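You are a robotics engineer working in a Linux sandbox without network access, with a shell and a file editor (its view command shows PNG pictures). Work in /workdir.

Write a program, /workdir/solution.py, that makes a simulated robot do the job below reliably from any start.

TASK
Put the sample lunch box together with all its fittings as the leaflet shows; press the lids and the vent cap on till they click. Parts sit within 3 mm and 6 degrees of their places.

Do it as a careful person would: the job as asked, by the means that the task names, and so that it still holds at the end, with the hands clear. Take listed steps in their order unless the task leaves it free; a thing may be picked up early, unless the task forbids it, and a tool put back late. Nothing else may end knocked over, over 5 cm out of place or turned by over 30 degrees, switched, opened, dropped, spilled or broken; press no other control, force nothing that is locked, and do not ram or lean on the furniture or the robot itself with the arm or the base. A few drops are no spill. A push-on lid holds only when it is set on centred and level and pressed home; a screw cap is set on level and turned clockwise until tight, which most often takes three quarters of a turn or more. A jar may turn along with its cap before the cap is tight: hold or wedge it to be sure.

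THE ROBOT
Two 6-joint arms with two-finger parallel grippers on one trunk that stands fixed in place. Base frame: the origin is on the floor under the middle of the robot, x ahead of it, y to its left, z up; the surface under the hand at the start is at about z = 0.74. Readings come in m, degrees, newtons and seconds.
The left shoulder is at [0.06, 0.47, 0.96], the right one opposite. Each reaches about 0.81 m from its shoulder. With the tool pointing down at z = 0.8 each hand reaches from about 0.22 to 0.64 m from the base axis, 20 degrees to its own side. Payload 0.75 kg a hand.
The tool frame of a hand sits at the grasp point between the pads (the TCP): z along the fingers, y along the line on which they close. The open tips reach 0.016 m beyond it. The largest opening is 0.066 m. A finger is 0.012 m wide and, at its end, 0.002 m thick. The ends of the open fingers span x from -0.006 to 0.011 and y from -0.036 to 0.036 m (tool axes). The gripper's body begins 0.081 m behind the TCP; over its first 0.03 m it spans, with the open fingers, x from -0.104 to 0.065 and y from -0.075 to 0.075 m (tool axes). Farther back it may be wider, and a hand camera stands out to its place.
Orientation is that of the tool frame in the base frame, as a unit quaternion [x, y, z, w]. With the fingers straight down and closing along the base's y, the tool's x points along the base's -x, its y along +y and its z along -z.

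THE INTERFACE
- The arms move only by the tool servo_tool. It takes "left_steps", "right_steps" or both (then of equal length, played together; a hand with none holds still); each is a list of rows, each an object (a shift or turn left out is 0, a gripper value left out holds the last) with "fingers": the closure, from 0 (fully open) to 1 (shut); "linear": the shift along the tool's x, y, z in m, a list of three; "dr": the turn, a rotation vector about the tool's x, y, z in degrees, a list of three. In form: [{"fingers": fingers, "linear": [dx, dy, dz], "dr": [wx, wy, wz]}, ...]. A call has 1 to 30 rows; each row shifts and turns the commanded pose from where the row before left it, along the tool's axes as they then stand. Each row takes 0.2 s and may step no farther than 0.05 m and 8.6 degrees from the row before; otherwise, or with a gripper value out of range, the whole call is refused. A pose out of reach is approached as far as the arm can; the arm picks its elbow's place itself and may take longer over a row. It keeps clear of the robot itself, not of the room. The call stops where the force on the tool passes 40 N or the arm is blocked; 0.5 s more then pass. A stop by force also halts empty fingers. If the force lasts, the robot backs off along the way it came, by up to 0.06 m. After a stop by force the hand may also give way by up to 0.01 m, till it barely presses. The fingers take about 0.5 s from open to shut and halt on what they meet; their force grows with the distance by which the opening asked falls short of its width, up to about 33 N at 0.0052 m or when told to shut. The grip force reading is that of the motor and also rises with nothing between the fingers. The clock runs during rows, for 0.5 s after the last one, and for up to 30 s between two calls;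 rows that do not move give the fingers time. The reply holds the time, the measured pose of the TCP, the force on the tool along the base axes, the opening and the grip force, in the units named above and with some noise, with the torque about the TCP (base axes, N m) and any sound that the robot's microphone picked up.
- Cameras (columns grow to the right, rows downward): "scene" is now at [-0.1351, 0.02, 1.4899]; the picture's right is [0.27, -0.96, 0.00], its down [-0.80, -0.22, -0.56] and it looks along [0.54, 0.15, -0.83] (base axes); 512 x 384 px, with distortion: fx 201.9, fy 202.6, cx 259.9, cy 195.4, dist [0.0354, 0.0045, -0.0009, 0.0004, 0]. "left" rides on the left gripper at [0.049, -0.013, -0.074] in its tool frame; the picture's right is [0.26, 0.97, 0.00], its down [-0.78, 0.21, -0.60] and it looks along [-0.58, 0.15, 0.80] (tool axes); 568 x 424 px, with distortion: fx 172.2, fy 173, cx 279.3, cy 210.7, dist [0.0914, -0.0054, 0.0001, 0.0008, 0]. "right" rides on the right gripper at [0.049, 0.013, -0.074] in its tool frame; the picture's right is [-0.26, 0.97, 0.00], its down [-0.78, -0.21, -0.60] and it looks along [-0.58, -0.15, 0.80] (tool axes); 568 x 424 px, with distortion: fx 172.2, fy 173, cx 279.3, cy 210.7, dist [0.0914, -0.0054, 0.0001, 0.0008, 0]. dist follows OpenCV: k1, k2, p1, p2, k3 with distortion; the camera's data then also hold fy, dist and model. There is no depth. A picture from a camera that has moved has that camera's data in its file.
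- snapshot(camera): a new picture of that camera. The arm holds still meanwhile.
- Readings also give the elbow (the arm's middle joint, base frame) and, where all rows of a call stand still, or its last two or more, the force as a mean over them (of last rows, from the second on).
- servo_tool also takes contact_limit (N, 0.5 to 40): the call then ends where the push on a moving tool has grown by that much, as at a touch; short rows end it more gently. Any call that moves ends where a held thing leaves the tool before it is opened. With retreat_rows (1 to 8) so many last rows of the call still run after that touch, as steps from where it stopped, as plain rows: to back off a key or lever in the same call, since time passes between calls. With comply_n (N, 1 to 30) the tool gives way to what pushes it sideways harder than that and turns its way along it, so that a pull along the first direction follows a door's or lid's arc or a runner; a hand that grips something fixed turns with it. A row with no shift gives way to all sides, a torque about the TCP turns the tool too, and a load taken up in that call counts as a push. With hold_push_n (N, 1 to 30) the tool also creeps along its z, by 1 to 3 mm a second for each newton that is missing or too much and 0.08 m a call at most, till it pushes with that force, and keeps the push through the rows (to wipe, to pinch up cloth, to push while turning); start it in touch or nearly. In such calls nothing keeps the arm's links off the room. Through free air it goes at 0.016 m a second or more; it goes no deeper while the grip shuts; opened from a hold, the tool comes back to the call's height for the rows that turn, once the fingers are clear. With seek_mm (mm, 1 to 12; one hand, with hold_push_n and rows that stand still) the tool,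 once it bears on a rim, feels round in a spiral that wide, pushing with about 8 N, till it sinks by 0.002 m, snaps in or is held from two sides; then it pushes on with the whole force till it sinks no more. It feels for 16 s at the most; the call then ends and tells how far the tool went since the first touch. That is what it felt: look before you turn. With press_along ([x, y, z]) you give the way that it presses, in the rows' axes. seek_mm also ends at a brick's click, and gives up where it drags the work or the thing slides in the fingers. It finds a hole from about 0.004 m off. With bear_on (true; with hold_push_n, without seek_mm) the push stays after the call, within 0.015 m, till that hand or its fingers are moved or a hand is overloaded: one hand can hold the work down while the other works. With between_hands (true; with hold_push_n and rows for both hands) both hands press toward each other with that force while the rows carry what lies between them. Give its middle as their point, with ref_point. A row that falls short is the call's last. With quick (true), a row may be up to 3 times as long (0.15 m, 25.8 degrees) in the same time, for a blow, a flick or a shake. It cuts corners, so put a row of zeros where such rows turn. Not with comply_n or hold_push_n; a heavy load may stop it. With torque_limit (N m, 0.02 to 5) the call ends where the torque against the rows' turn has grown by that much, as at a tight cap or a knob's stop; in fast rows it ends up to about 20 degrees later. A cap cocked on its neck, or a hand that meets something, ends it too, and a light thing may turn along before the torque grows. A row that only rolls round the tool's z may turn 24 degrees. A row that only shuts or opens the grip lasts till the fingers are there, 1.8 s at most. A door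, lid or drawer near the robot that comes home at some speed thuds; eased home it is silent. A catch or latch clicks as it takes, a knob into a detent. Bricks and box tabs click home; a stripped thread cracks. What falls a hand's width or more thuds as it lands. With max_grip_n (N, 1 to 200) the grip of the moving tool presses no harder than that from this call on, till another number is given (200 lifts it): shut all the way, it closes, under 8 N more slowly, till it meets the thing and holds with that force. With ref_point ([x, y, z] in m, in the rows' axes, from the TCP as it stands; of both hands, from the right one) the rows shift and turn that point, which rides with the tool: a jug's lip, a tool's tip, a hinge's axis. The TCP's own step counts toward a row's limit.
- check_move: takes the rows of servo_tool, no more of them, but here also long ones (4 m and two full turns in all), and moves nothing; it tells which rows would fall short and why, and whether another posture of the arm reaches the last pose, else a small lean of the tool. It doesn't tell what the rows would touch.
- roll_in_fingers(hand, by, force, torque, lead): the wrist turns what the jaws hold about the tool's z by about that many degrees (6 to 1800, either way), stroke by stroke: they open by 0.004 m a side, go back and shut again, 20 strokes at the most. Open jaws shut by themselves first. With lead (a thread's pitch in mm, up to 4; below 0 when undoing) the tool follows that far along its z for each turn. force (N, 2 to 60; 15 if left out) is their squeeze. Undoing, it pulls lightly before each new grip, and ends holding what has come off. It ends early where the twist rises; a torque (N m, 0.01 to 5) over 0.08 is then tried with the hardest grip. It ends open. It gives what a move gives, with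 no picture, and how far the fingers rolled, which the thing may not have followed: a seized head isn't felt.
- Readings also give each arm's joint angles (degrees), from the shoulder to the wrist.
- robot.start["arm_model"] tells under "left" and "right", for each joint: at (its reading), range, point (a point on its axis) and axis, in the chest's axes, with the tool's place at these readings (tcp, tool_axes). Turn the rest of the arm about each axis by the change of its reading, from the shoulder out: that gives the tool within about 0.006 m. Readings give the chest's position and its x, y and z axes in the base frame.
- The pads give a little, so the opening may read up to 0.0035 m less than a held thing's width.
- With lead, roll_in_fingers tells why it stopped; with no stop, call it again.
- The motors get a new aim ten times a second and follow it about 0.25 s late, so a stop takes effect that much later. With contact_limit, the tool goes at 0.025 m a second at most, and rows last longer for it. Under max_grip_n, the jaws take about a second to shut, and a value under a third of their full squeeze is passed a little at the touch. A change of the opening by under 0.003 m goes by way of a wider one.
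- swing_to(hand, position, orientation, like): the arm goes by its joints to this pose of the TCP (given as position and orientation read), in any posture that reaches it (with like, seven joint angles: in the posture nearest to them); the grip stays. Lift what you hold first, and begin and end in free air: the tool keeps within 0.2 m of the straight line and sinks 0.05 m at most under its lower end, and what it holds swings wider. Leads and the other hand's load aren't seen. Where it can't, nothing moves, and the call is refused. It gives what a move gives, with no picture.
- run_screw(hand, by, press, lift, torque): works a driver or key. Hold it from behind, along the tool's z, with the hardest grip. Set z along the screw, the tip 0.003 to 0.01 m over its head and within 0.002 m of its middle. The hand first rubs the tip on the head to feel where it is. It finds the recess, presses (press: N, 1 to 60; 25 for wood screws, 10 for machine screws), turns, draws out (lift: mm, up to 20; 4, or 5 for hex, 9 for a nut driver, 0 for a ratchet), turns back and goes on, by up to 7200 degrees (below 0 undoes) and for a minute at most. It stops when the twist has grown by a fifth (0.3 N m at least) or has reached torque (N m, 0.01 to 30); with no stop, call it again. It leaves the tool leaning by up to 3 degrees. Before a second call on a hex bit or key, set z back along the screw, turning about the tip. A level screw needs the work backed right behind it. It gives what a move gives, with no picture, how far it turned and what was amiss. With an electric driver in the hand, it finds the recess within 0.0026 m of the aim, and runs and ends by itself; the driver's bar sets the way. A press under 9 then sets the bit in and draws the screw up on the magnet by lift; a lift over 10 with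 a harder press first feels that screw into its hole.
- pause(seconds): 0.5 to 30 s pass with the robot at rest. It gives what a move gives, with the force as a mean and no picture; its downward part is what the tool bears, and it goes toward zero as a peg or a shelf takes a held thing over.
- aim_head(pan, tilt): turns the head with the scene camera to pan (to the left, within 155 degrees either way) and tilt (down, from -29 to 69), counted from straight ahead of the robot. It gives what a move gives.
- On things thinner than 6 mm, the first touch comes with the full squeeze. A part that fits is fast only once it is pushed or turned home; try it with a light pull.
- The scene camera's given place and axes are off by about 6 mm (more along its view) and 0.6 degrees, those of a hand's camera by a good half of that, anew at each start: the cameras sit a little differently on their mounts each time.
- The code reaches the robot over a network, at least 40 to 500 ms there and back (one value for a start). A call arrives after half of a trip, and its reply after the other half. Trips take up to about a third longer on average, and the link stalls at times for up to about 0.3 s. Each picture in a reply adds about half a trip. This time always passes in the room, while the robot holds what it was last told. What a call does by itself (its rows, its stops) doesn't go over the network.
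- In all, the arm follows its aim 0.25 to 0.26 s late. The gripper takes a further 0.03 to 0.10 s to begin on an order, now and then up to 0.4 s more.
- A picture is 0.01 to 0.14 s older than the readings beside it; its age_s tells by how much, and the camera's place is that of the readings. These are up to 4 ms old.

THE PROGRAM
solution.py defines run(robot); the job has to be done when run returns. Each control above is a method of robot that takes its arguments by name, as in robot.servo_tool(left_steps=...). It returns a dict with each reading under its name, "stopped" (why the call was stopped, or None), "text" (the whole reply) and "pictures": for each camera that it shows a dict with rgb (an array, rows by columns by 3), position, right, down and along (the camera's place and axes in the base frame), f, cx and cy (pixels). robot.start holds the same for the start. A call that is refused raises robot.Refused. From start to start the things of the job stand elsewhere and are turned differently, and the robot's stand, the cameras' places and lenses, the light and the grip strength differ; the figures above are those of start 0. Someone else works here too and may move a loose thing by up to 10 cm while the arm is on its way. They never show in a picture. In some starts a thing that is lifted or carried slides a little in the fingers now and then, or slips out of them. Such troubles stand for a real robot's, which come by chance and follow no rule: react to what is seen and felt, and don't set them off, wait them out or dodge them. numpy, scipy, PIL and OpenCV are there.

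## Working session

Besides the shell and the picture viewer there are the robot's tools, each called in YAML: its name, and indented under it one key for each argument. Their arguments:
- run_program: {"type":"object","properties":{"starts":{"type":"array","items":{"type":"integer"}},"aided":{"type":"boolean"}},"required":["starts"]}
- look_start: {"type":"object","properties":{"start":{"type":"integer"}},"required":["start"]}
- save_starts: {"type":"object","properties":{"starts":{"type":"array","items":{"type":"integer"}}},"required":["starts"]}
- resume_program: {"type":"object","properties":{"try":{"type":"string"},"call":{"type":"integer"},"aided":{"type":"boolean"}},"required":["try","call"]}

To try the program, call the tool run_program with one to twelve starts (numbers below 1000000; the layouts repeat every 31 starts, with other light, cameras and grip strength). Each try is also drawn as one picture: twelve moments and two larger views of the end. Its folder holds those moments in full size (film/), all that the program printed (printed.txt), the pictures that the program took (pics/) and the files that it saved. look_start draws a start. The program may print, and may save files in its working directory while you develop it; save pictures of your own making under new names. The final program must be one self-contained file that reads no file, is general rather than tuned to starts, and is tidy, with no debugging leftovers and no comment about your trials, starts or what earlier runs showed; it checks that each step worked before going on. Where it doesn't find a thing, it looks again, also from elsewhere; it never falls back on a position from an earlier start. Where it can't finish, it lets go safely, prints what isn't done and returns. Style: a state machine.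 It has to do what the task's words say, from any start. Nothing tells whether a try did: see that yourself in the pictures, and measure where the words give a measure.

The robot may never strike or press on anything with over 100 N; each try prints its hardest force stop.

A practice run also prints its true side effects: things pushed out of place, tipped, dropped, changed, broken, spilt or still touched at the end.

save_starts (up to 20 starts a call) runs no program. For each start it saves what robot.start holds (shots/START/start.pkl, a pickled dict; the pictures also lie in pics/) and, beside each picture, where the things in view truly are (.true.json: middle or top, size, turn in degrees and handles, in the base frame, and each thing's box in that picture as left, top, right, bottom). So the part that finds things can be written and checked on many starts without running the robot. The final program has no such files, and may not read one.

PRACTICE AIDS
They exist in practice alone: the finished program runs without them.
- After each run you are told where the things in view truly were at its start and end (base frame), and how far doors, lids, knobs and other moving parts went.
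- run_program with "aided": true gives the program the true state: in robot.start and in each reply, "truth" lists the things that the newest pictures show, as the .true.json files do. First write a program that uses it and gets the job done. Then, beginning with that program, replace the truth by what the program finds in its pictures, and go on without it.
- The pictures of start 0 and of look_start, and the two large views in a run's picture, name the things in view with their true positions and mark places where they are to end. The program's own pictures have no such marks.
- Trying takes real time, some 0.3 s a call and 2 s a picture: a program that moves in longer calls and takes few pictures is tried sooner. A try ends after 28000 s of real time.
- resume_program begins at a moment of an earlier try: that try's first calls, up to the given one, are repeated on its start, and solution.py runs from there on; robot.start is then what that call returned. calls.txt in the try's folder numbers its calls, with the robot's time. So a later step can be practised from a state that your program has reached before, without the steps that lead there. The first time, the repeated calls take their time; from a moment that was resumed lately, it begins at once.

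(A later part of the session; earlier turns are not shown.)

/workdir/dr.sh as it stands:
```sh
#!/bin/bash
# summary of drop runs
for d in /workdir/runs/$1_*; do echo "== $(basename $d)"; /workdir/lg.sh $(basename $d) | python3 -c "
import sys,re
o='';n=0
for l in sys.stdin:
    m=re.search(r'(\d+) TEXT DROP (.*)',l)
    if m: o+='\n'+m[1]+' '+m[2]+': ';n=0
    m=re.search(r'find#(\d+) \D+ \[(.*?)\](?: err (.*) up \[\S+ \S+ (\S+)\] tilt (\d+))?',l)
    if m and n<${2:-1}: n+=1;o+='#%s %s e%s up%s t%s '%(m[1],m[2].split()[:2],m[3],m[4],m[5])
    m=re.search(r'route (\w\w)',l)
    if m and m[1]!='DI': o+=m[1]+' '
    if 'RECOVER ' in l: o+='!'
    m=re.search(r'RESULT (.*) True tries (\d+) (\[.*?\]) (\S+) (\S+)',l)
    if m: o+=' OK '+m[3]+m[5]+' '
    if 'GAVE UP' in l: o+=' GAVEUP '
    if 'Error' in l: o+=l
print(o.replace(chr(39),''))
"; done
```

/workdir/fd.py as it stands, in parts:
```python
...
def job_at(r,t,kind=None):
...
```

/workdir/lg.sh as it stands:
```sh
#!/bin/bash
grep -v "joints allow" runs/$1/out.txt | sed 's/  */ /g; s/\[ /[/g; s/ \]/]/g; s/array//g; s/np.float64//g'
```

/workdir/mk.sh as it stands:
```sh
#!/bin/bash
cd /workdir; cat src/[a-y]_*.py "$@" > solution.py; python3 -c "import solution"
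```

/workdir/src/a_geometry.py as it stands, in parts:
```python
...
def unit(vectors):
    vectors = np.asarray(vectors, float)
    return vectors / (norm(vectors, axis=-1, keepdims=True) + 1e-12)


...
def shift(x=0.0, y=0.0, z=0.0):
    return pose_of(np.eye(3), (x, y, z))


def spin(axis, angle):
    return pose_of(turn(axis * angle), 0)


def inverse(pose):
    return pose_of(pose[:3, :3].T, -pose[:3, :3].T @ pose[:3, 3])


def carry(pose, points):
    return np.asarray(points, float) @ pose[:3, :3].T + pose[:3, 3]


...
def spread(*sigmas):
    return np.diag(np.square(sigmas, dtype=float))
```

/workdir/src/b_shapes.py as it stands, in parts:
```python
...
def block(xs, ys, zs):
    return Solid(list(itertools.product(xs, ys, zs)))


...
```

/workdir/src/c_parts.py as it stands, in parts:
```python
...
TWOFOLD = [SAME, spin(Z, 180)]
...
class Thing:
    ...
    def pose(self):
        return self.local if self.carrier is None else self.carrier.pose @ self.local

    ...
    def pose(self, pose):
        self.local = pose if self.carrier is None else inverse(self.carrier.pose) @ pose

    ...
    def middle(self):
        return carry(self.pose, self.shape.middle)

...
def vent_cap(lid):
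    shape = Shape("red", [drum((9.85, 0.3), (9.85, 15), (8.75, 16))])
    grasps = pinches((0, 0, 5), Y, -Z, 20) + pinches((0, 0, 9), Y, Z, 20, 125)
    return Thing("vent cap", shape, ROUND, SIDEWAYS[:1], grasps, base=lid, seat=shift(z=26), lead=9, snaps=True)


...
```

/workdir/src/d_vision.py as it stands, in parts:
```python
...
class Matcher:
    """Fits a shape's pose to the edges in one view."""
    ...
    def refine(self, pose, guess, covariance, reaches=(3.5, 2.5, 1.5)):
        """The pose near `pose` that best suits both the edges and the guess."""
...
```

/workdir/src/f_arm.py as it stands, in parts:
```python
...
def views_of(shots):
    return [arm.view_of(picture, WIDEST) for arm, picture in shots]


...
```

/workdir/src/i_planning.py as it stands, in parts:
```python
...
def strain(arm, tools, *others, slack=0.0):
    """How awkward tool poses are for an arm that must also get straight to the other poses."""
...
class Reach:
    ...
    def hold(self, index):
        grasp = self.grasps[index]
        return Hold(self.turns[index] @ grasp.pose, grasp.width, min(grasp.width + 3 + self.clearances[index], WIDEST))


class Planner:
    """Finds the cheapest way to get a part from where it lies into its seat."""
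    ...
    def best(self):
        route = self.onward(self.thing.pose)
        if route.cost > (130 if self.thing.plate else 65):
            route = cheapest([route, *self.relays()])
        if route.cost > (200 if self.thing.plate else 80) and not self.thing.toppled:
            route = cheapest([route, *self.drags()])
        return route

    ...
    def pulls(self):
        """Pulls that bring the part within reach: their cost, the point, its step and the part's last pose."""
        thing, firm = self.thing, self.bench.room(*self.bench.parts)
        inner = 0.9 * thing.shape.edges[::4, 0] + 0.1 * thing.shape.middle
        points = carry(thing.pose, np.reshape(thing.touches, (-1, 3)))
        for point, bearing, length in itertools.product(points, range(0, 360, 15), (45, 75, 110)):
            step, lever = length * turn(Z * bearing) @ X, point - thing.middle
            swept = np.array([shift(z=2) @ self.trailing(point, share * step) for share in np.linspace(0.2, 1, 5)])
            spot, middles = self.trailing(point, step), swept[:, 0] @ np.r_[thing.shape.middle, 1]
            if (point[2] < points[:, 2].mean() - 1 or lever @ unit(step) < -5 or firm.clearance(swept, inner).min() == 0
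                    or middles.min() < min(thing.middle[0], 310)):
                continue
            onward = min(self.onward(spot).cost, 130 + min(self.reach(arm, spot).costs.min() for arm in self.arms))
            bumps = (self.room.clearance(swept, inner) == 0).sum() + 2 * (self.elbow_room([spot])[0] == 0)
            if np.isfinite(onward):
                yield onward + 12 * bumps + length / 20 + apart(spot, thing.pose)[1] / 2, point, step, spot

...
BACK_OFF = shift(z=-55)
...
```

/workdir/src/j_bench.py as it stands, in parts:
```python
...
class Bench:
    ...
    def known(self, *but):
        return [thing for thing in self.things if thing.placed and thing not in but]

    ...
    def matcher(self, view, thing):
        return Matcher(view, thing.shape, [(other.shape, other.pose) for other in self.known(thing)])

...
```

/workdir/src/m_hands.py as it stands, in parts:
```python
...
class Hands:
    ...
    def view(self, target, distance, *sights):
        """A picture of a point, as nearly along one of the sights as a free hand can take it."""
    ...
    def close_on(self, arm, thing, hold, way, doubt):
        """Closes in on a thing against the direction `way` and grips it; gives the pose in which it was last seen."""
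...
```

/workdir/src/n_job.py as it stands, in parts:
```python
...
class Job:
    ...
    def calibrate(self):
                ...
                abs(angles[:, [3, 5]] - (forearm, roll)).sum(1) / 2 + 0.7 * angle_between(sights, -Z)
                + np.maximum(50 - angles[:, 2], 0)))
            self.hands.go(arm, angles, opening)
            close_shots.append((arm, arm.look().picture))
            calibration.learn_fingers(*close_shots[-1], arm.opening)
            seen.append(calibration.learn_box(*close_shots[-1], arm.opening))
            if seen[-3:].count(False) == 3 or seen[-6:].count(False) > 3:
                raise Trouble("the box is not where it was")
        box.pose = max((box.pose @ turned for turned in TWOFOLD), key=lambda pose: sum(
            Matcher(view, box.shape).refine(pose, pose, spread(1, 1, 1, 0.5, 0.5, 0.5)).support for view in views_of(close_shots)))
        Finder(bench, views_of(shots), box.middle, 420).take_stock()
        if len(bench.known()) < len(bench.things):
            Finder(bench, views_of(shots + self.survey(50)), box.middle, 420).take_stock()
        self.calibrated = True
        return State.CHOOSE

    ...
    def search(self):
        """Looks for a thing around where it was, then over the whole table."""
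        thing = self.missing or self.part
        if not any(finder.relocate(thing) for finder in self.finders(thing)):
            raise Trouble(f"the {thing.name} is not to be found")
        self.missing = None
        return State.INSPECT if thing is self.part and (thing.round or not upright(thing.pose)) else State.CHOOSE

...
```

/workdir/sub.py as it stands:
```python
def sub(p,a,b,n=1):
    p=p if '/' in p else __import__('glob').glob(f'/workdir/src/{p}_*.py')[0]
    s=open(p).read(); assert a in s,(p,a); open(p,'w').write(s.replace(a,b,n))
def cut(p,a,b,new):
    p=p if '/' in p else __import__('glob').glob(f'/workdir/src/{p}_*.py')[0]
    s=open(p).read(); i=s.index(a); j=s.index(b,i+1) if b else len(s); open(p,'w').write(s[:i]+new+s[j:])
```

run_program:
  starts: [80,81,84,88,90,91]
  aided: true

```text
start 80: the program ran to its end; ended at 2807 s after 1564 calls; force stops 0; side effects: lunch spoon on the floor; picture: runs/028_start80/film.png
truly, at the start (base frame, m): sample lunch box middle [0.53, 0.16, 0.771], turned -90.0 degrees; grooved divider middle [0.563, 0.454, 0.744], turned 35.0 degrees; short divider middle [0.361, 0.365, 0.762], turned -85.0 degrees; orange sauce pot middle [0.54, -0.074, 0.754], turned 45.0 degrees; purple sauce pot middle [0.452, -0.085, 0.754], turned -133.0 degrees; cutlery rest middle [0.569, 0.357, 0.744], turned -180.0 degrees; thick spoon middle [0.356, 0.175, 0.746], turned -98.0 degrees; thick fork middle [0.43, 0.176, 0.746], turned -90.0 degrees; orange pot lid middle [0.492, 0.017, 0.746], turned 64.0 degrees; purple pot lid middle [0.618, -0.06, 0.746], turned -66.0 degrees; lunch box lid middle [0.682, 0.205, 0.757], turned -91.0 degrees; vent cap middle [0.417, 0.025, 0.748], turned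 -2.0 degrees; two numeral middle [0.435, -0.167, 0.78], turned -90.0 degrees; seven numeral middle [0.435, -0.223, 0.78], turned -90.0 degrees; divider holder middle [0.383, 0.367, 0.748], turned -85.0 degrees; yuan sign middle [0.515, -0.167, 0.78], turned -90.0 degrees
truly, at the end (base frame, m): sample lunch box middle [0.528, 0.155, 0.771], turned -91.0 degrees; grooved divider middle [0.563, 0.454, 0.744], turned 35.0 degrees; short divider middle [0.361, 0.365, 0.762], turned -85.0 degrees; purple sauce pot middle [0.555, 0.104, 0.758], turned -142.0 degrees; cutlery rest middle [0.527, 0.155, 0.785], turned -91.0 degrees; orange pot lid middle [0.497, 0.104, 0.77], turned 5.0 degrees; purple pot lid middle [0.565, 0.078, 0.768], turned 20.0 degrees; lunch box lid middle [0.528, 0.155, 0.813], turned -91.0 degrees; vent cap middle [0.528, 0.155, 0.83], turned 143.0 degrees; numeral rail middle [0.4, -0.41, 0.758], turned -90.0 degrees; divider holder middle [0.383, 0.367, 0.748], turned -85.0 degrees; price stand base middle [0.525, -0.41, 0.751], turned -90.0 degrees; seven numeral middle [0.435, -0.223, 0.78], turned -90.0 degrees; nine numeral middle [0.515, -0.223, 0.78], turned -90.0 degrees; yellow pane middle [0.582, 0.705, 0.811], turned -90.0 degrees; two numeral middle [0.435, -0.167, 0.78], turned -90.0 degrees
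Not fitted: purple pot lid, cutlery rest, spoon, fork, box lid, vent cap, as the purple pot lid is not to be found.
Not fitted: spoon, fork, box lid, vent cap, as the spoon is not to be found.
Not fitted: fork, box lid, vent cap, as the fork is not to be found.
The lunch box is put together.

start 81: the program ran to its end; ended at 1704 s after 845 calls; force stops 0; side effects: none; picture: runs/028_start81/film.png
truly, at the start (base frame, m): sample lunch box middle [0.48, 0.16, 0.771], turned -90.0 degrees; grooved divider middle [0.393, 0.354, 0.762], turned 103.0 degrees; short divider middle [0.353, 0.344, 0.762], turned -77.0 degrees; orange sauce pot middle [0.456, 0.029, 0.754], turned 157.0 degrees; purple sauce pot middle [0.37, -0.042, 0.754], turned -15.0 degrees; cutlery rest middle [0.504, 0.38, 0.744], turned -109.0 degrees; thick spoon middle [0.334, 0.18, 0.746], turned -91.0 degrees; thick fork middle [0.387, 0.181, 0.746], turned -93.0 degrees; orange pot lid middle [0.62, -0.112, 0.746], turned -57.0 degrees; purple pot lid middle [0.544, -0.011, 0.746], turned -174.0 degrees; lunch box lid middle [0.62, 0.16, 0.757], turned -90.0 degrees; vent cap middle [0.32, 0.076, 0.748], turned -137.0 degrees; divider holder middle [0.374, 0.349, 0.748], turned -77.0 degrees; two numeral middle [0.385, -0.167, 0.78], turned -90.0 degrees; seven numeral middle [0.385, -0.223, 0.78], turned -90.0 degrees; yuan sign middle [0.465, -0.167, 0.78], turned -90.0 degrees
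truly, at the end (base frame, m): sample lunch box middle [0.48, 0.165, 0.771], turned -90.0 degrees; grooved divider middle [0.393, 0.354, 0.762], turned 103.0 degrees; short divider middle [0.353, 0.344, 0.762], turned -77.0 degrees; cutlery rest middle [0.481, 0.164, 0.783], turned 90.0 degrees; thick spoon middle [0.467, 0.165, 0.789], turned -90.0 degrees; thick fork middle [0.494, 0.165, 0.789], turned -90.0 degrees; orange pot lid middle [0.451, 0.115, 0.77], turned 4.0 degrees; purple pot lid middle [0.509, 0.113, 0.77], turned -120.0 degrees; lunch box lid middle [0.48, 0.165, 0.813], turned -90.0 degrees; vent cap middle [0.48, 0.165, 0.83], turned 143.0 degrees; numeral rail middle [0.35, -0.41, 0.758], turned -90.0 degrees; divider holder middle [0.374, 0.349, 0.748], turned -77.0 degrees; price stand base middle [0.475, -0.41, 0.751], turned -90.0 degrees; seven numeral middle [0.385, -0.223, 0.78], turned -90.0 degrees; yellow pane middle [0.532, 0.705, 0.811], turned -90.0 degrees; nine numeral middle [0.465, -0.223, 0.78], turned -90.0 degrees
The lunch box is put together.

start 84: the program ran to its end; ended at 2220 s after 901 calls; force stops 0; side effects: lunch tray on the floor; picture: runs/028_start84/film.png
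truly, at the start (base frame, m): sample lunch box middle [0.47, 0.051, 0.771], turned -92.0 degrees; grooved divider middle [0.297, 0.266, 0.757], turned 103.0 degrees; short divider middle [0.338, 0.25, 0.762], turned -90.0 degrees; orange sauce pot middle [0.473, -0.105, 0.754], turned -13.0 degrees; purple sauce pot middle [0.368, -0.182, 0.754], turned 67.0 degrees; cutlery rest middle [0.524, 0.332, 0.744], turned -31.0 degrees; thick spoon middle [0.301, 0.025, 0.746], turned -96.0 degrees; thick fork middle [0.376, 0.07, 0.746], turned -90.0 degrees; orange pot lid middle [0.605, -0.139, 0.746], turned -94.0 degrees; purple pot lid middle [0.302, -0.158, 0.746], turned -5.0 degrees; lunch box lid middle [0.62, 0.06, 0.757], turned -90.0 degrees; vent cap middle [0.308, -0.098, 0.748], turned -65.0 degrees; two numeral middle [0.385, -0.267, 0.78], turned -90.0 degrees; seven numeral middle [0.385, -0.323, 0.78], turned -90.0 degrees; yuan sign middle [0.465, -0.267, 0.78], turned -90.0 degrees; nine numeral middle [0.465, -0.323, 0.78], turned -90.0 degrees
truly, at the end (base frame, m): sample lunch box middle [0.472, 0.049, 0.771], turned -90.0 degrees; grooved divider middle [0.297, 0.266, 0.757], turned 103.0 degrees; short divider middle [0.338, 0.251, 0.762], turned -90.0 degrees; purple sauce pot middle [0.501, -0.003, 0.758], turned 13.0 degrees; thick spoon middle [0.329, 0.023, 0.746], turned -105.0 degrees; thick fork middle [0.376, 0.07, 0.746], turned -90.0 degrees; orange pot lid middle [0.443, -0.001, 0.77], turned -131.0 degrees; purple pot lid middle [0.501, -0.003, 0.77], turned -52.0 degrees; lunch box lid middle [0.472, 0.049, 0.813], turned -90.0 degrees; vent cap middle [0.308, -0.098, 0.748], turned -65.0 degrees; numeral rail middle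 [0.35, -0.51, 0.758], turned -90.0 degrees; seven numeral middle [0.385, -0.323, 0.78], turned -90.0 degrees; price stand base middle [0.475, -0.51, 0.751], turned -90.0 degrees; nine numeral middle [0.465, -0.323, 0.78], turned -90.0 degrees; yellow pane middle [0.532, 0.605, 0.811], turned -90.0 degrees; two numeral middle [0.385, -0.267, 0.78], turned -90.0 degrees
Not fitted: cutlery rest, spoon, fork, box lid, vent cap, as the cutlery rest is not to be found.
Not fitted: vent cap, as the vent cap is out of reach.
The lunch box is put together.

start 88: the program ran to its end; ended at 2247 s after 1008 calls; force stops 0; side effects: none; picture: runs/028_start88/film.png
truly, at the start (base frame, m): sample lunch box middle [0.415, 0.01, 0.771], turned -91.0 degrees; grooved divider middle [0.424, 0.231, 0.757], turned 72.0 degrees; short divider middle [0.272, 0.214, 0.762], turned -98.0 degrees; orange sauce pot middle [0.347, -0.216, 0.754], turned -137.0 degrees; purple sauce pot middle [0.506, -0.202, 0.754], turned 18.0 degrees; cutlery rest middle [0.564, 0.245, 0.744], turned 33.0 degrees; thick spoon middle [0.523, 0.138, 0.746], turned -4.0 degrees; thick fork middle [0.303, 0.001, 0.746], turned -91.0 degrees; orange pot lid middle [0.383, -0.132, 0.746], turned 105.0 degrees; purple pot lid middle [0.504, -0.141, 0.746], turned 177.0 degrees; lunch box lid middle [0.57, 0.01, 0.757], turned -90.0 degrees; vent cap middle [0.288, -0.172, 0.748], turned -7.0 degrees; two numeral middle [0.335, -0.317, 0.78], turned -90.0 degrees; divider holder middle [0.294, 0.211, 0.748], turned -98.0 degrees; yuan sign middle [0.415, -0.317, 0.78], turned -90.0 degrees; seven numeral middle [0.335, -0.373, 0.78], turned -90.0 degrees
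truly, at the end (base frame, m): sample lunch box middle [0.423, 0.011, 0.771], turned -89.0 degrees; grooved divider middle [0.424, 0.231, 0.757], turned 72.0 degrees; short divider middle [0.272, 0.214, 0.762], turned -98.0 degrees; orange sauce pot middle [0.395, -0.04, 0.758], turned -71.0 degrees; cutlery rest middle [0.424, 0.01, 0.783], turned -89.0 degrees; thick spoon middle [0.41, 0.011, 0.789], turned -89.0 degrees; thick fork middle [0.438, 0.01, 0.789], turned -90.0 degrees; orange pot lid middle [0.395, -0.04, 0.77], turned 104.0 degrees; purple pot lid middle [0.453, -0.039, 0.77], turned 65.0 degrees; lunch box lid middle [0.423, 0.011, 0.813], turned -89.0 degrees; vent cap middle [0.345, -0.043, 0.75], turned -9.0 degrees; seven numeral middle [0.335, -0.373, 0.78], turned -90.0 degrees; yellow pane middle [0.481, 0.555, 0.811], turned -90.0 degrees; nine numeral middle [0.415, -0.373, 0.78], turned -90.0 degrees; numeral rail middle [0.3, -0.56, 0.758], turned -90.0 degrees; two numeral middle [0.335, -0.317, 0.78], turned -90.0 degrees
Not fitted: vent cap, as the vent cap is out of reach.
The lunch box is put together.

start 90: the program ran to its end; ended at 1899 s after 851 calls; force stops 0; side effects: none; picture: runs/028_start90/film.png
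truly, at the start (base frame, m): sample lunch box middle [0.48, 0.01, 0.771], turned -90.0 degrees; grooved divider middle [0.426, 0.286, 0.744], turned -37.0 degrees; short divider middle [0.321, 0.186, 0.762], turned -89.0 degrees; orange sauce pot middle [0.37, -0.186, 0.754], turned 0.0 degrees; purple sauce pot middle [0.493, -0.197, 0.754], turned 157.0 degrees; cutlery rest middle [0.608, 0.214, 0.744], turned 31.0 degrees; thick spoon middle [0.309, -0.014, 0.746], turned -89.0 degrees; thick fork middle [0.377, 0.026, 0.746], turned -80.0 degrees; orange pot lid middle [0.295, -0.155, 0.746], turned 130.0 degrees; purple pot lid middle [0.583, -0.177, 0.746], turned -29.0 degrees; lunch box lid middle [0.62, 0.01, 0.757], turned -90.0 degrees; vent cap middle [0.469, -0.138, 0.748], turned 172.0 degrees; divider holder middle [0.343, 0.187, 0.748], turned -89.0 degrees; two numeral middle [0.385, -0.317, 0.78], turned -90.0 degrees; yuan sign middle [0.465, -0.317, 0.78], turned -90.0 degrees; seven numeral middle [0.385, -0.373, 0.78], turned -90.0 degrees
truly, at the end (base frame, m): sample lunch box middle [0.488, -0.011, 0.771], turned -87.0 degrees; grooved divider middle [0.426, 0.286, 0.744], turned -37.0 degrees; short divider middle [0.321, 0.186, 0.762], turned -89.0 degrees; cutlery rest middle [0.489, -0.011, 0.783], turned -87.0 degrees; thick spoon middle [0.476, -0.013, 0.789], turned -87.0 degrees; thick fork middle [0.503, -0.011, 0.789], turned -87.0 degrees; orange pot lid middle [0.462, -0.064, 0.77], turned -112.0 degrees; purple pot lid middle [0.52, -0.061, 0.77], turned 117.0 degrees; lunch box lid middle [0.488, -0.011, 0.813], turned -87.0 degrees; vent cap middle [0.488, -0.011, 0.83], turned 111.0 degrees; seven numeral middle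 [0.385, -0.373, 0.78], turned -90.0 degrees; numeral rail middle [0.35, -0.56, 0.758], turned -90.0 degrees; nine numeral middle [0.465, -0.373, 0.78], turned -90.0 degrees; two numeral middle [0.385, -0.317, 0.78], turned -90.0 degrees; yellow pane middle [0.531, 0.555, 0.811], turned -90.0 degrees; lantern roof middle [0.405, 0.61, 0.775], turned -90.0 degrees
The lunch box is put together.

start 91: the program ran to its end; ended at 2164 s after 1092 calls; force stops 0; side effects: lunch fork on the floor; picture: runs/028_start91/film.png
truly, at the start (base frame, m): sample lunch box middle [0.48, 0.06, 0.771], turned -90.0 degrees; grooved divider middle [0.275, 0.259, 0.744], turned 95.0 degrees; short divider middle [0.347, 0.257, 0.762], turned -91.0 degrees; orange sauce pot middle [0.32, -0.146, 0.754], turned -167.0 degrees; purple sauce pot middle [0.572, -0.152, 0.754], turned 6.0 degrees; cutlery rest middle [0.551, 0.277, 0.744], turned -140.0 degrees; thick spoon middle [0.311, 0.017, 0.746], turned -104.0 degrees; thick fork middle [0.377, 0.072, 0.746], turned -89.0 degrees; orange pot lid middle [0.532, -0.082, 0.746], turned -72.0 degrees; purple pot lid middle [0.392, -0.105, 0.746], turned -124.0 degrees; lunch box lid middle [0.62, 0.06, 0.757], turned -90.0 degrees; vent cap middle [0.629, -0.099, 0.748], turned 175.0 degrees; two numeral middle [0.385, -0.267, 0.78], turned -90.0 degrees; seven numeral middle [0.385, -0.323, 0.78], turned -90.0 degrees; yuan sign middle [0.465, -0.267, 0.78], turned -90.0 degrees; nine numeral middle [0.465, -0.323, 0.78], turned -90.0 degrees
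truly, at the end (base frame, m): sample lunch box middle [0.499, 0.044, 0.771], turned -90.0 degrees; grooved divider middle [0.275, 0.259, 0.744], turned 95.0 degrees; short divider middle [0.345, 0.257, 0.762], turned -91.0 degrees; cutlery rest middle [0.5, 0.043, 0.783], turned 90.0 degrees; thick spoon middle [0.487, 0.043, 0.789], turned -90.0 degrees; orange pot lid middle [0.471, -0.007, 0.77], turned -121.0 degrees; purple pot lid middle [0.529, -0.007, 0.77], turned -48.0 degrees; lunch box lid middle [0.499, 0.044, 0.813], turned -90.0 degrees; vent cap middle [0.499, 0.044, 0.83], turned -30.0 degrees; numeral rail middle [0.35, -0.51, 0.758], turned -90.0 degrees; seven numeral middle [0.385, -0.323, 0.78], turned -90.0 degrees; price stand base middle [0.475, -0.51, 0.751], turned -90.0 degrees; nine numeral middle [0.465, -0.323, 0.78], turned -90.0 degrees; yellow pane middle [0.532, 0.605, 0.811], turned -90.0 degrees; two numeral middle [0.385, -0.267, 0.78], turned -90.0 degrees; lantern roof middle [0.405, 0.66, 0.775], turned -90.0 degrees
Not fitted: fork, box lid, vent cap, as the fork is not to be found.
The lunch box is put together.
```

```bash
cd /workdir; ./dr.sh 028 | sed 's/ OK \[[^]]*\]0/ OK/; s/#[0-9]* //' | cut -c1-130
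```

```text
== 028_start80
![148., 144.] e[0.3 -0. -1.] up0. t90 
310 orange pot box 14.95 0: ![126., 120.] e[-1.5 -4.3 1.] up0. t90 RE  OK 
445 purple pot natural 18.47 0: ![148., 100.] e[-2.3 1.1 0.3] up1. t0  OK 
551 orange pot lid box 15.79 0: ![154., 117.] e[0.2 1.8 0.5] up1. t12  OK RE 
667 purple pot lid box 16.49 0: ![39., 28.] eNone upNone tNone !!!!!!!!! GAVEUP 
1313 cutlery rest natural 25.12 0: ![151., 137.] e[0.7 0.5 0.4] up1. t0  OK [-1. -0. 45.]10 
1427 spoon natural 19.80 0: ![] eNone upNone tNone !!!!!!!!! GAVEUP 
1907 fork side 90.00 70: ![] eNone upNone tNone !!!!!!!!! GAVEUP  OK 
2564 vent cap natural 28.10 0: ![123., 121.] e[-0.2 2.5 -1.5] up1. t90 HA !HA  OK 
== 028_start81
[173., 158.] e[2.3 3. 0.5] up1. t0 
209 orange pot box 14.68 0: ![156., 154.] e[3.3 8. 1.8] up0. t90 ! OK 
463 purple pot natural 13.95 0: ![165., 154.] e[8. 3.1 0.5] up1. t0  OK [51. 29. 18.]2 RE 
600 orange pot lid side 90.00 40: ![164., 148.] e[5.6 5.8 -0.3] up1. t180 HA  OK 
761 purple pot lid over 135.00 110: ![149., 134.] e[6. 2.3 0.] up-0.9 t26  OK 
879 cutlery rest natural 27.09 0: ![159., 136.] e[2. 4.3 0.8] up1. t5  OK 
995 spoon natural 14.98 0: ![126., 121.] e[6.8 0.7 -5.8] up1. t11  OK 
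1105 fork side 90.00 70: ![159., 148.] e[6.7 3.4 0.4] up-0. t90 HA  OK  OK [0. 0. 73.]0 
1362 vent cap side 90.00 70: ![173., 169.] e[6.8 3.2 0.2] up0. t85 !RE  OK 
== 028_start84
[140., 132.] e[5.9 1.5 0.8] up1. t0 
210 orange pot over 135.00 170: ![92., 78.] e[4.6 -2.8 1.9] up-0.6 t90 RE  OK 
401 purple pot natural 24.67 0: ![166., 123.] e[8.1 1.9 0.5] up1. t0  OK 
507 orange pot lid natural 17.72 0: ![182., 168.] e[7.7 0.2 -0.1] up1. t0  OK 
658 purple pot lid box 13.12 0: ![171., 151.] e[6.8 0.9 -0.2] up1. t0  OK 
782 cutlery rest box 8.40 0: ![29., 27.] eNone upNone tNone !!!!!!!!! GAVEUP RE  OK !!!!!!!!!! GAVEUP 
== 028_start88
[148., 142.] e[6.9 -5.9 0.3] up1. t0 
179 orange pot side 90.00 60: ![123., 99.] e[-0.6 -3.3 -0.3] up-0. t90 RE  OK 
358 purple pot side 90.00 50: ![133., 130.] e[-2.7 -1.1 2.] up0. t180 RE  OK 
498 orange pot lid natural 6.97 0: ![170., 157.] e[-1.5 -1.5 0.8] up1. t0  OK 
608 purple pot lid box 13.26 0: ![172., 149.] e[-1.7 -2.7 -0.3] up1. t180 HA  OK 
806 cutlery rest box 8.39 0: ![72., 62.] eNone upNone tNone  OK 
957 spoon natural 8.47 0: ![159., 135.] e[0.1 -3.5 -1.3] up-0.1 t90 HA  OK 
1150 fork over 135.00 160: ![159., 146.] e[-1.6 -1.8 0.5] up-0. t90 HA !HA !HA  OK  OK [0. 0. 73.]0 
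1766 vent cap over 135.00 170: ![165., 160.] e[-2.1 -2.1 1.3] up-0. t90 !!!!!!!!! GAVEUP 
== 028_start90
[158., 153.] e[-2.1 2.2 -2.4] up0.1 t90 
209 orange pot side 90.00 70: ![129., 129.] e[-0.9 1.9 0.9] up1. t180 RE ! OK 
583 purple pot side 90.00 30: ![113., 113.] e[-2. 1.5 -2.1] up1. t90  OK 
730 orange pot lid side 90.00 60: ![151., 137.] e[-1.3 1. -0.2] up1. t180 HA  OK 
934 purple pot lid over 135.00 110: ![172., 158.] e[-1.5 -0.5 0.2] up1. t0  OK 
1077 cutlery rest natural 27.15 0: ![161., 106.] e[-2.8 -0.5 0.2] up1. t0  OK 
1196 spoon natural 25.38 0: ![152., 145.] e[-2. 3.9 3.1] up0. t90 HA  OK 
1517 fork side 90.00 60: ![167., 152.] e[-1.5 1. 0.8] up1. t0  OK DR  OK [0. 0. 73.]0 
1736 vent cap natural 5.54 0: ![174., 156.] e[-0.4 1.5 0.7] up1. t180 RE ! OK 
== 028_start91
[167., 167.] e[-1.9 -0.1 -2.5] up0. t90 
197 orange pot side 90.00 30: ![149., 140.] e[-6.1 -1. 0.5] up0. t90  OK 
346 purple pot natural 11.64 0: ![166., 129.] e[-6.2 -4.6 1.1] up1. t0  OK 
471 orange pot lid box 17.96 0: ![164., 156.] e[-3.2 -4. -0.4] up1. t0  OK 
588 purple pot lid box 16.25 0: ![176., 163.] e[-3.6 -6.3 -0.6] up1. t0 DR  OK 
775 cutlery rest natural 16.43 0: ![141., 125.] e[-1.5 -4.9 -4.1] up1. t11  OK 
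867 spoon natural 19.30 0: ![126., 125.] e[-5.4 -1.4 0.2] up-1. t174 HA !!HA  OK 
1379 fork over 135.00 100: ![] eNone upNone tNone !!!!!!!!! GAVEUP ! OK 
2062 vent cap over 135.00 150: ![171., 167.] e[-5.5 -1.6 0.1] up-0. t90  OK 
```

```bash
cd /workdir && cat > e.py <<'E'
from sub import *
sub('i',' and not self.thing.toppled:',':')
sub('i','''        points = carry(thing.pose, np.reshape(thing.touches, (-1, 3)))
''','''        summit = np.r_[thing.middle[:2], carry(thing.pose, thing.shape.corners)[:, 2].max()]
        points = summit[None] if thing.toppled else carry(thing.pose, np.reshape(thing.touches, (-1, 3)))
''')
sub('c','''SIDEWAYS[:1], grasps, base=lid, seat=shift(z=26), lead=9, snaps=True)''','''SIDEWAYS[:1], grasps, touches=[(0, 0, 16)], base=lid,
                 seat=shift(z=26), lead=9, snaps=True)''')
E
python3 e.py; cat > q.py <<'E'
from fd import *
j,t=job_at('028_start88',1900,'plan'); p=j.part; b=j.bench.box
print(p.name,carry(inverse(b.pose),p.middle),(inverse(b.pose)@p.pose)[:3,2])
r=Planner(j.arms,j.bench,p).best(); print(r.cost,r.way,r.spot is not None and r.spot[:2,3]-p.pose[:2,3])
E
OMP_NUM_THREADS=1 python3 q.py; awk 'length>120{print FILENAME":"FNR": "$0}' src/*
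```

```text
vent cap [ 53.2 -78.1  10.9] [-1.   0.1 -0. ]
78.9843527642459 Way.DRAG [-31.8  31.8]
src/b_shapes.py:103:         inward = np.where(border[:, None], -unit(face + other), unit(face * (face * other).sum(1, keepdims=True) - other))
src/c_parts.py:198:                  touches=[(x, y, 17.5) for x in (-45, 45) for y in (-2, 2)], base=box, seat=shift(8, 0, 4) @ spin(Z, 90),
src/c_parts.py:212:     shape = Shape(colour, [drum((17.9, 1.5), (17.9, 28))], marks=[ring(28 * Z, 16.3, 48, side=-1)], grazing=0, glossy=True)
src/c_parts.py:226:         return [block((-90.6, 90.6), (-28, 28), (1, 3)), *(block(xs, (-28, 28), (3, top)) for xs in ((-90.6, -73), (73, 90.6))),
src/d_vision.py:229:             fits += [self.refine(pose, guess, covariance) for pose in [start] + self.search(start, width * covariance, 2)]
src/i_planning.py:33:         costs = strain(arm, tools, shift(z=RISE) @ tools, slack=slack / 2) + np.where(tools[..., 2, 2] < -0.45, 0, np.inf)
src/i_planning.py:180:     gaps = np.array([giving.query(np.r_[carry(pose, hand), carry(pose @ BACK_OFF, hand)])[0].min() for pose in stations])
src/i_planning.py:188:         return strain(arm, tools, tools @ BACK_OFF) + twisted / 4 + np.where(outside > -0.1, 30 * np.maximum(0.4 - outside, 0), np.inf)
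src/j_bench.py:6: LEAFLETS = Shape("white", [block((start, 300), (-520, 580), (0, top)) for start, top in ((0, 60), (45, 120), (90, 255))])
src/k_finding.py:187:         bench.back = max(carry(thing.pose, thing.shape.corners)[:, 0].max() for thing in bench.known(bench.grooved)) + 15
src/m_hands.py:200:                              @ spin(X, -22) @ inverse(taker.mount) for side in (-30, -15, 15, 30) for roll in range(0, 360, 36)])
src/m_hands.py:217:         self.close_on(taker, thing, hold._replace(opening=hold.width + 10), -taker.pose[:3, 2], (1.5, 1.5, 1.5, 0.5, 0.5, 0.5))
src/n_job.py:15:     FEELING = [(0, 0)] * 3 + [(0, 0.9), (0.9, 0), (0, -0.9), (-0.9, 0), (1.2, 1.2), (-1.2, -1.2), (1.2, -1.2), (-1.2, 1.2)]
src/n_job.py:69:             Matcher(view, box.shape).refine(pose, pose, spread(1, 1, 1, 0.5, 0.5, 0.5)).support for view in views_of(close_shots)))
src/n_job.py:108:         views = [self.hands.view(part.middle, 140, *(-Z + 0.65 * (end * along + side * np.cross(Z, along)) for end in (-1, 1)))
```

```bash
cd /workdir && cat > e.py <<'E'
from sub import *
sub('b','''        inward = np.where(border[:, None], -unit(face + other), unit(face * (face * other).sum(1, keepdims=True) - other))
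''','''        along_face = unit(face * (face * other).sum(1, keepdims=True) - other)
        inward = np.where(border[:, None], -unit(face + other), along_face)
''')
sub('c',''', base=box, seat=shift(8, 0, 4) @ spin(Z, 90),
                 lead=35,''',''', base=box,
                 seat=shift(8, 0, 4) @ spin(Z, 90), lead=35,''')
sub('c','side=-1)], grazing=0, glossy=True)','side=-1)],\n                  grazing=0, glossy=True)')
sub('c','(1, 3)), *(block(xs','(1, 3)),\n                *(block(xs')
sub('d','''            fits += [self.refine(pose, guess, covariance) for pose in [start] + self.search(start, width * covariance, 2)]
''','''            poses = [start] + self.search(start, width * covariance, 2)
            fits += [self.refine(pose, guess, covariance) for pose in poses]
''')
sub('i','slack=slack / 2) + np.where(tools[..., 2, 2] < -0.45, 0, np.inf)\n','slack=slack / 2)\n        costs[tools[..., 2, 2] >= -0.45] = np.inf\n')
sub('i','''    gaps = np.array([giving.query(np.r_[carry(pose, hand), carry(pose @ BACK_OFF, hand)])[0].min() for pose in stations])
''','''    swept = np.r_[hand, carry(BACK_OFF, hand)]
    gaps = np.array([giving.query(carry(pose, swept))[0].min() for pose in stations])
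''')
sub('i','''        return strain(arm, tools, tools @ BACK_OFF) + twisted / 4 + np.where(outside > -0.1, 30 * np.maximum(0.4 - outside, 0), np.inf)
''','''        crossing = np.where(outside > -0.1, 30 * np.maximum(0.4 - outside, 0), np.inf)
        return strain(arm, tools, tools @ BACK_OFF) + twisted / 4 + crossing
''')
sub('j','(0, top)) for start, top in ((0, 60)','(0, top))\n                           for start, top in ((0, 60)')
sub('k','''        bench.back = max(carry(thing.pose, thing.shape.corners)[:, 0].max() for thing in bench.known(bench.grooved)) + 15
''','''        bench.back = 15 + max(carry(thing.pose, thing.shape.corners)[:, 0].max()
                              for thing in bench.known(bench.grooved))
''')
sub('m','inverse(taker.mount) for side in','inverse(taker.mount)\n                             for side in')
sub('m','''        self.close_on(taker, thing, hold._replace(opening=hold.width + 10), -taker''','''        hold = hold._replace(opening=hold.width + 10)
        self.close_on(taker, thing, hold, -taker''')
sub('n','(-0.9, 0), (1.2, 1.2)','(-0.9, 0),\n                              (1.2, 1.2)')
sub('n','''        box.pose = max((box.pose @ turned for turned in TWOFOLD), key=lambda pose: sum(
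            Matcher(view, box.shape).refine(pose, pose, spread(1, 1, 1, 0.5, 0.5, 0.5)).support for view in views_of(close_shots)))
''','''        matchers = [Matcher(view, box.shape) for view in views_of(close_shots)]
        box.pose = max((box.pose @ turned for turned in TWOFOLD), key=lambda pose: sum(
            matcher.refine(pose, pose, spread(1, 1, 1, 0.5, 0.5, 0.5)).support for matcher in matchers))
''')
sub('n','''        views = [self.hands.view(part.middle, 140, *(-Z + 0.65 * (end * along + side * np.cross(Z, along)) for end in (-1, 1)))
                 for side in (-1, 1)]
''','''        across = np.cross(Z, along)
        views = [self.hands.view(part.middle, 140, *(-Z + 0.65 * (end * along + side * across) for end in (-1, 1)))
                 for side in (-1, 1)]
''')
E
python3 e.py; awk 'length>120{print FILENAME":"FNR": "$0}' src/*; ./mk.sh exp/common.py exp/log.py; sed -n 1,24p src/a_geometry.py
```

```text
"""Puts the sample lunch box together as its leaflet shows.

Lengths are in mm and angles in degrees; a pose is a 4x4 matrix. The arms read their
poses only roughly, so each one is first calibrated with its own camera, and every grasp
and every placing is then guided by fitting the outlines of the parts to its pictures.
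"""
import itertools
from collections import namedtuple
from enum import Enum

import cv2
import numpy as np
from scipy.ndimage import gaussian_filter1d
from scipy.spatial import ConvexHull, cKDTree
from scipy.spatial.transform import Rotation

# ---------------------------------------------------------------- geometry

TABLE = 740.0
X, Y, Z = np.eye(3)
norm = np.linalg.norm


def unit(vectors):
```

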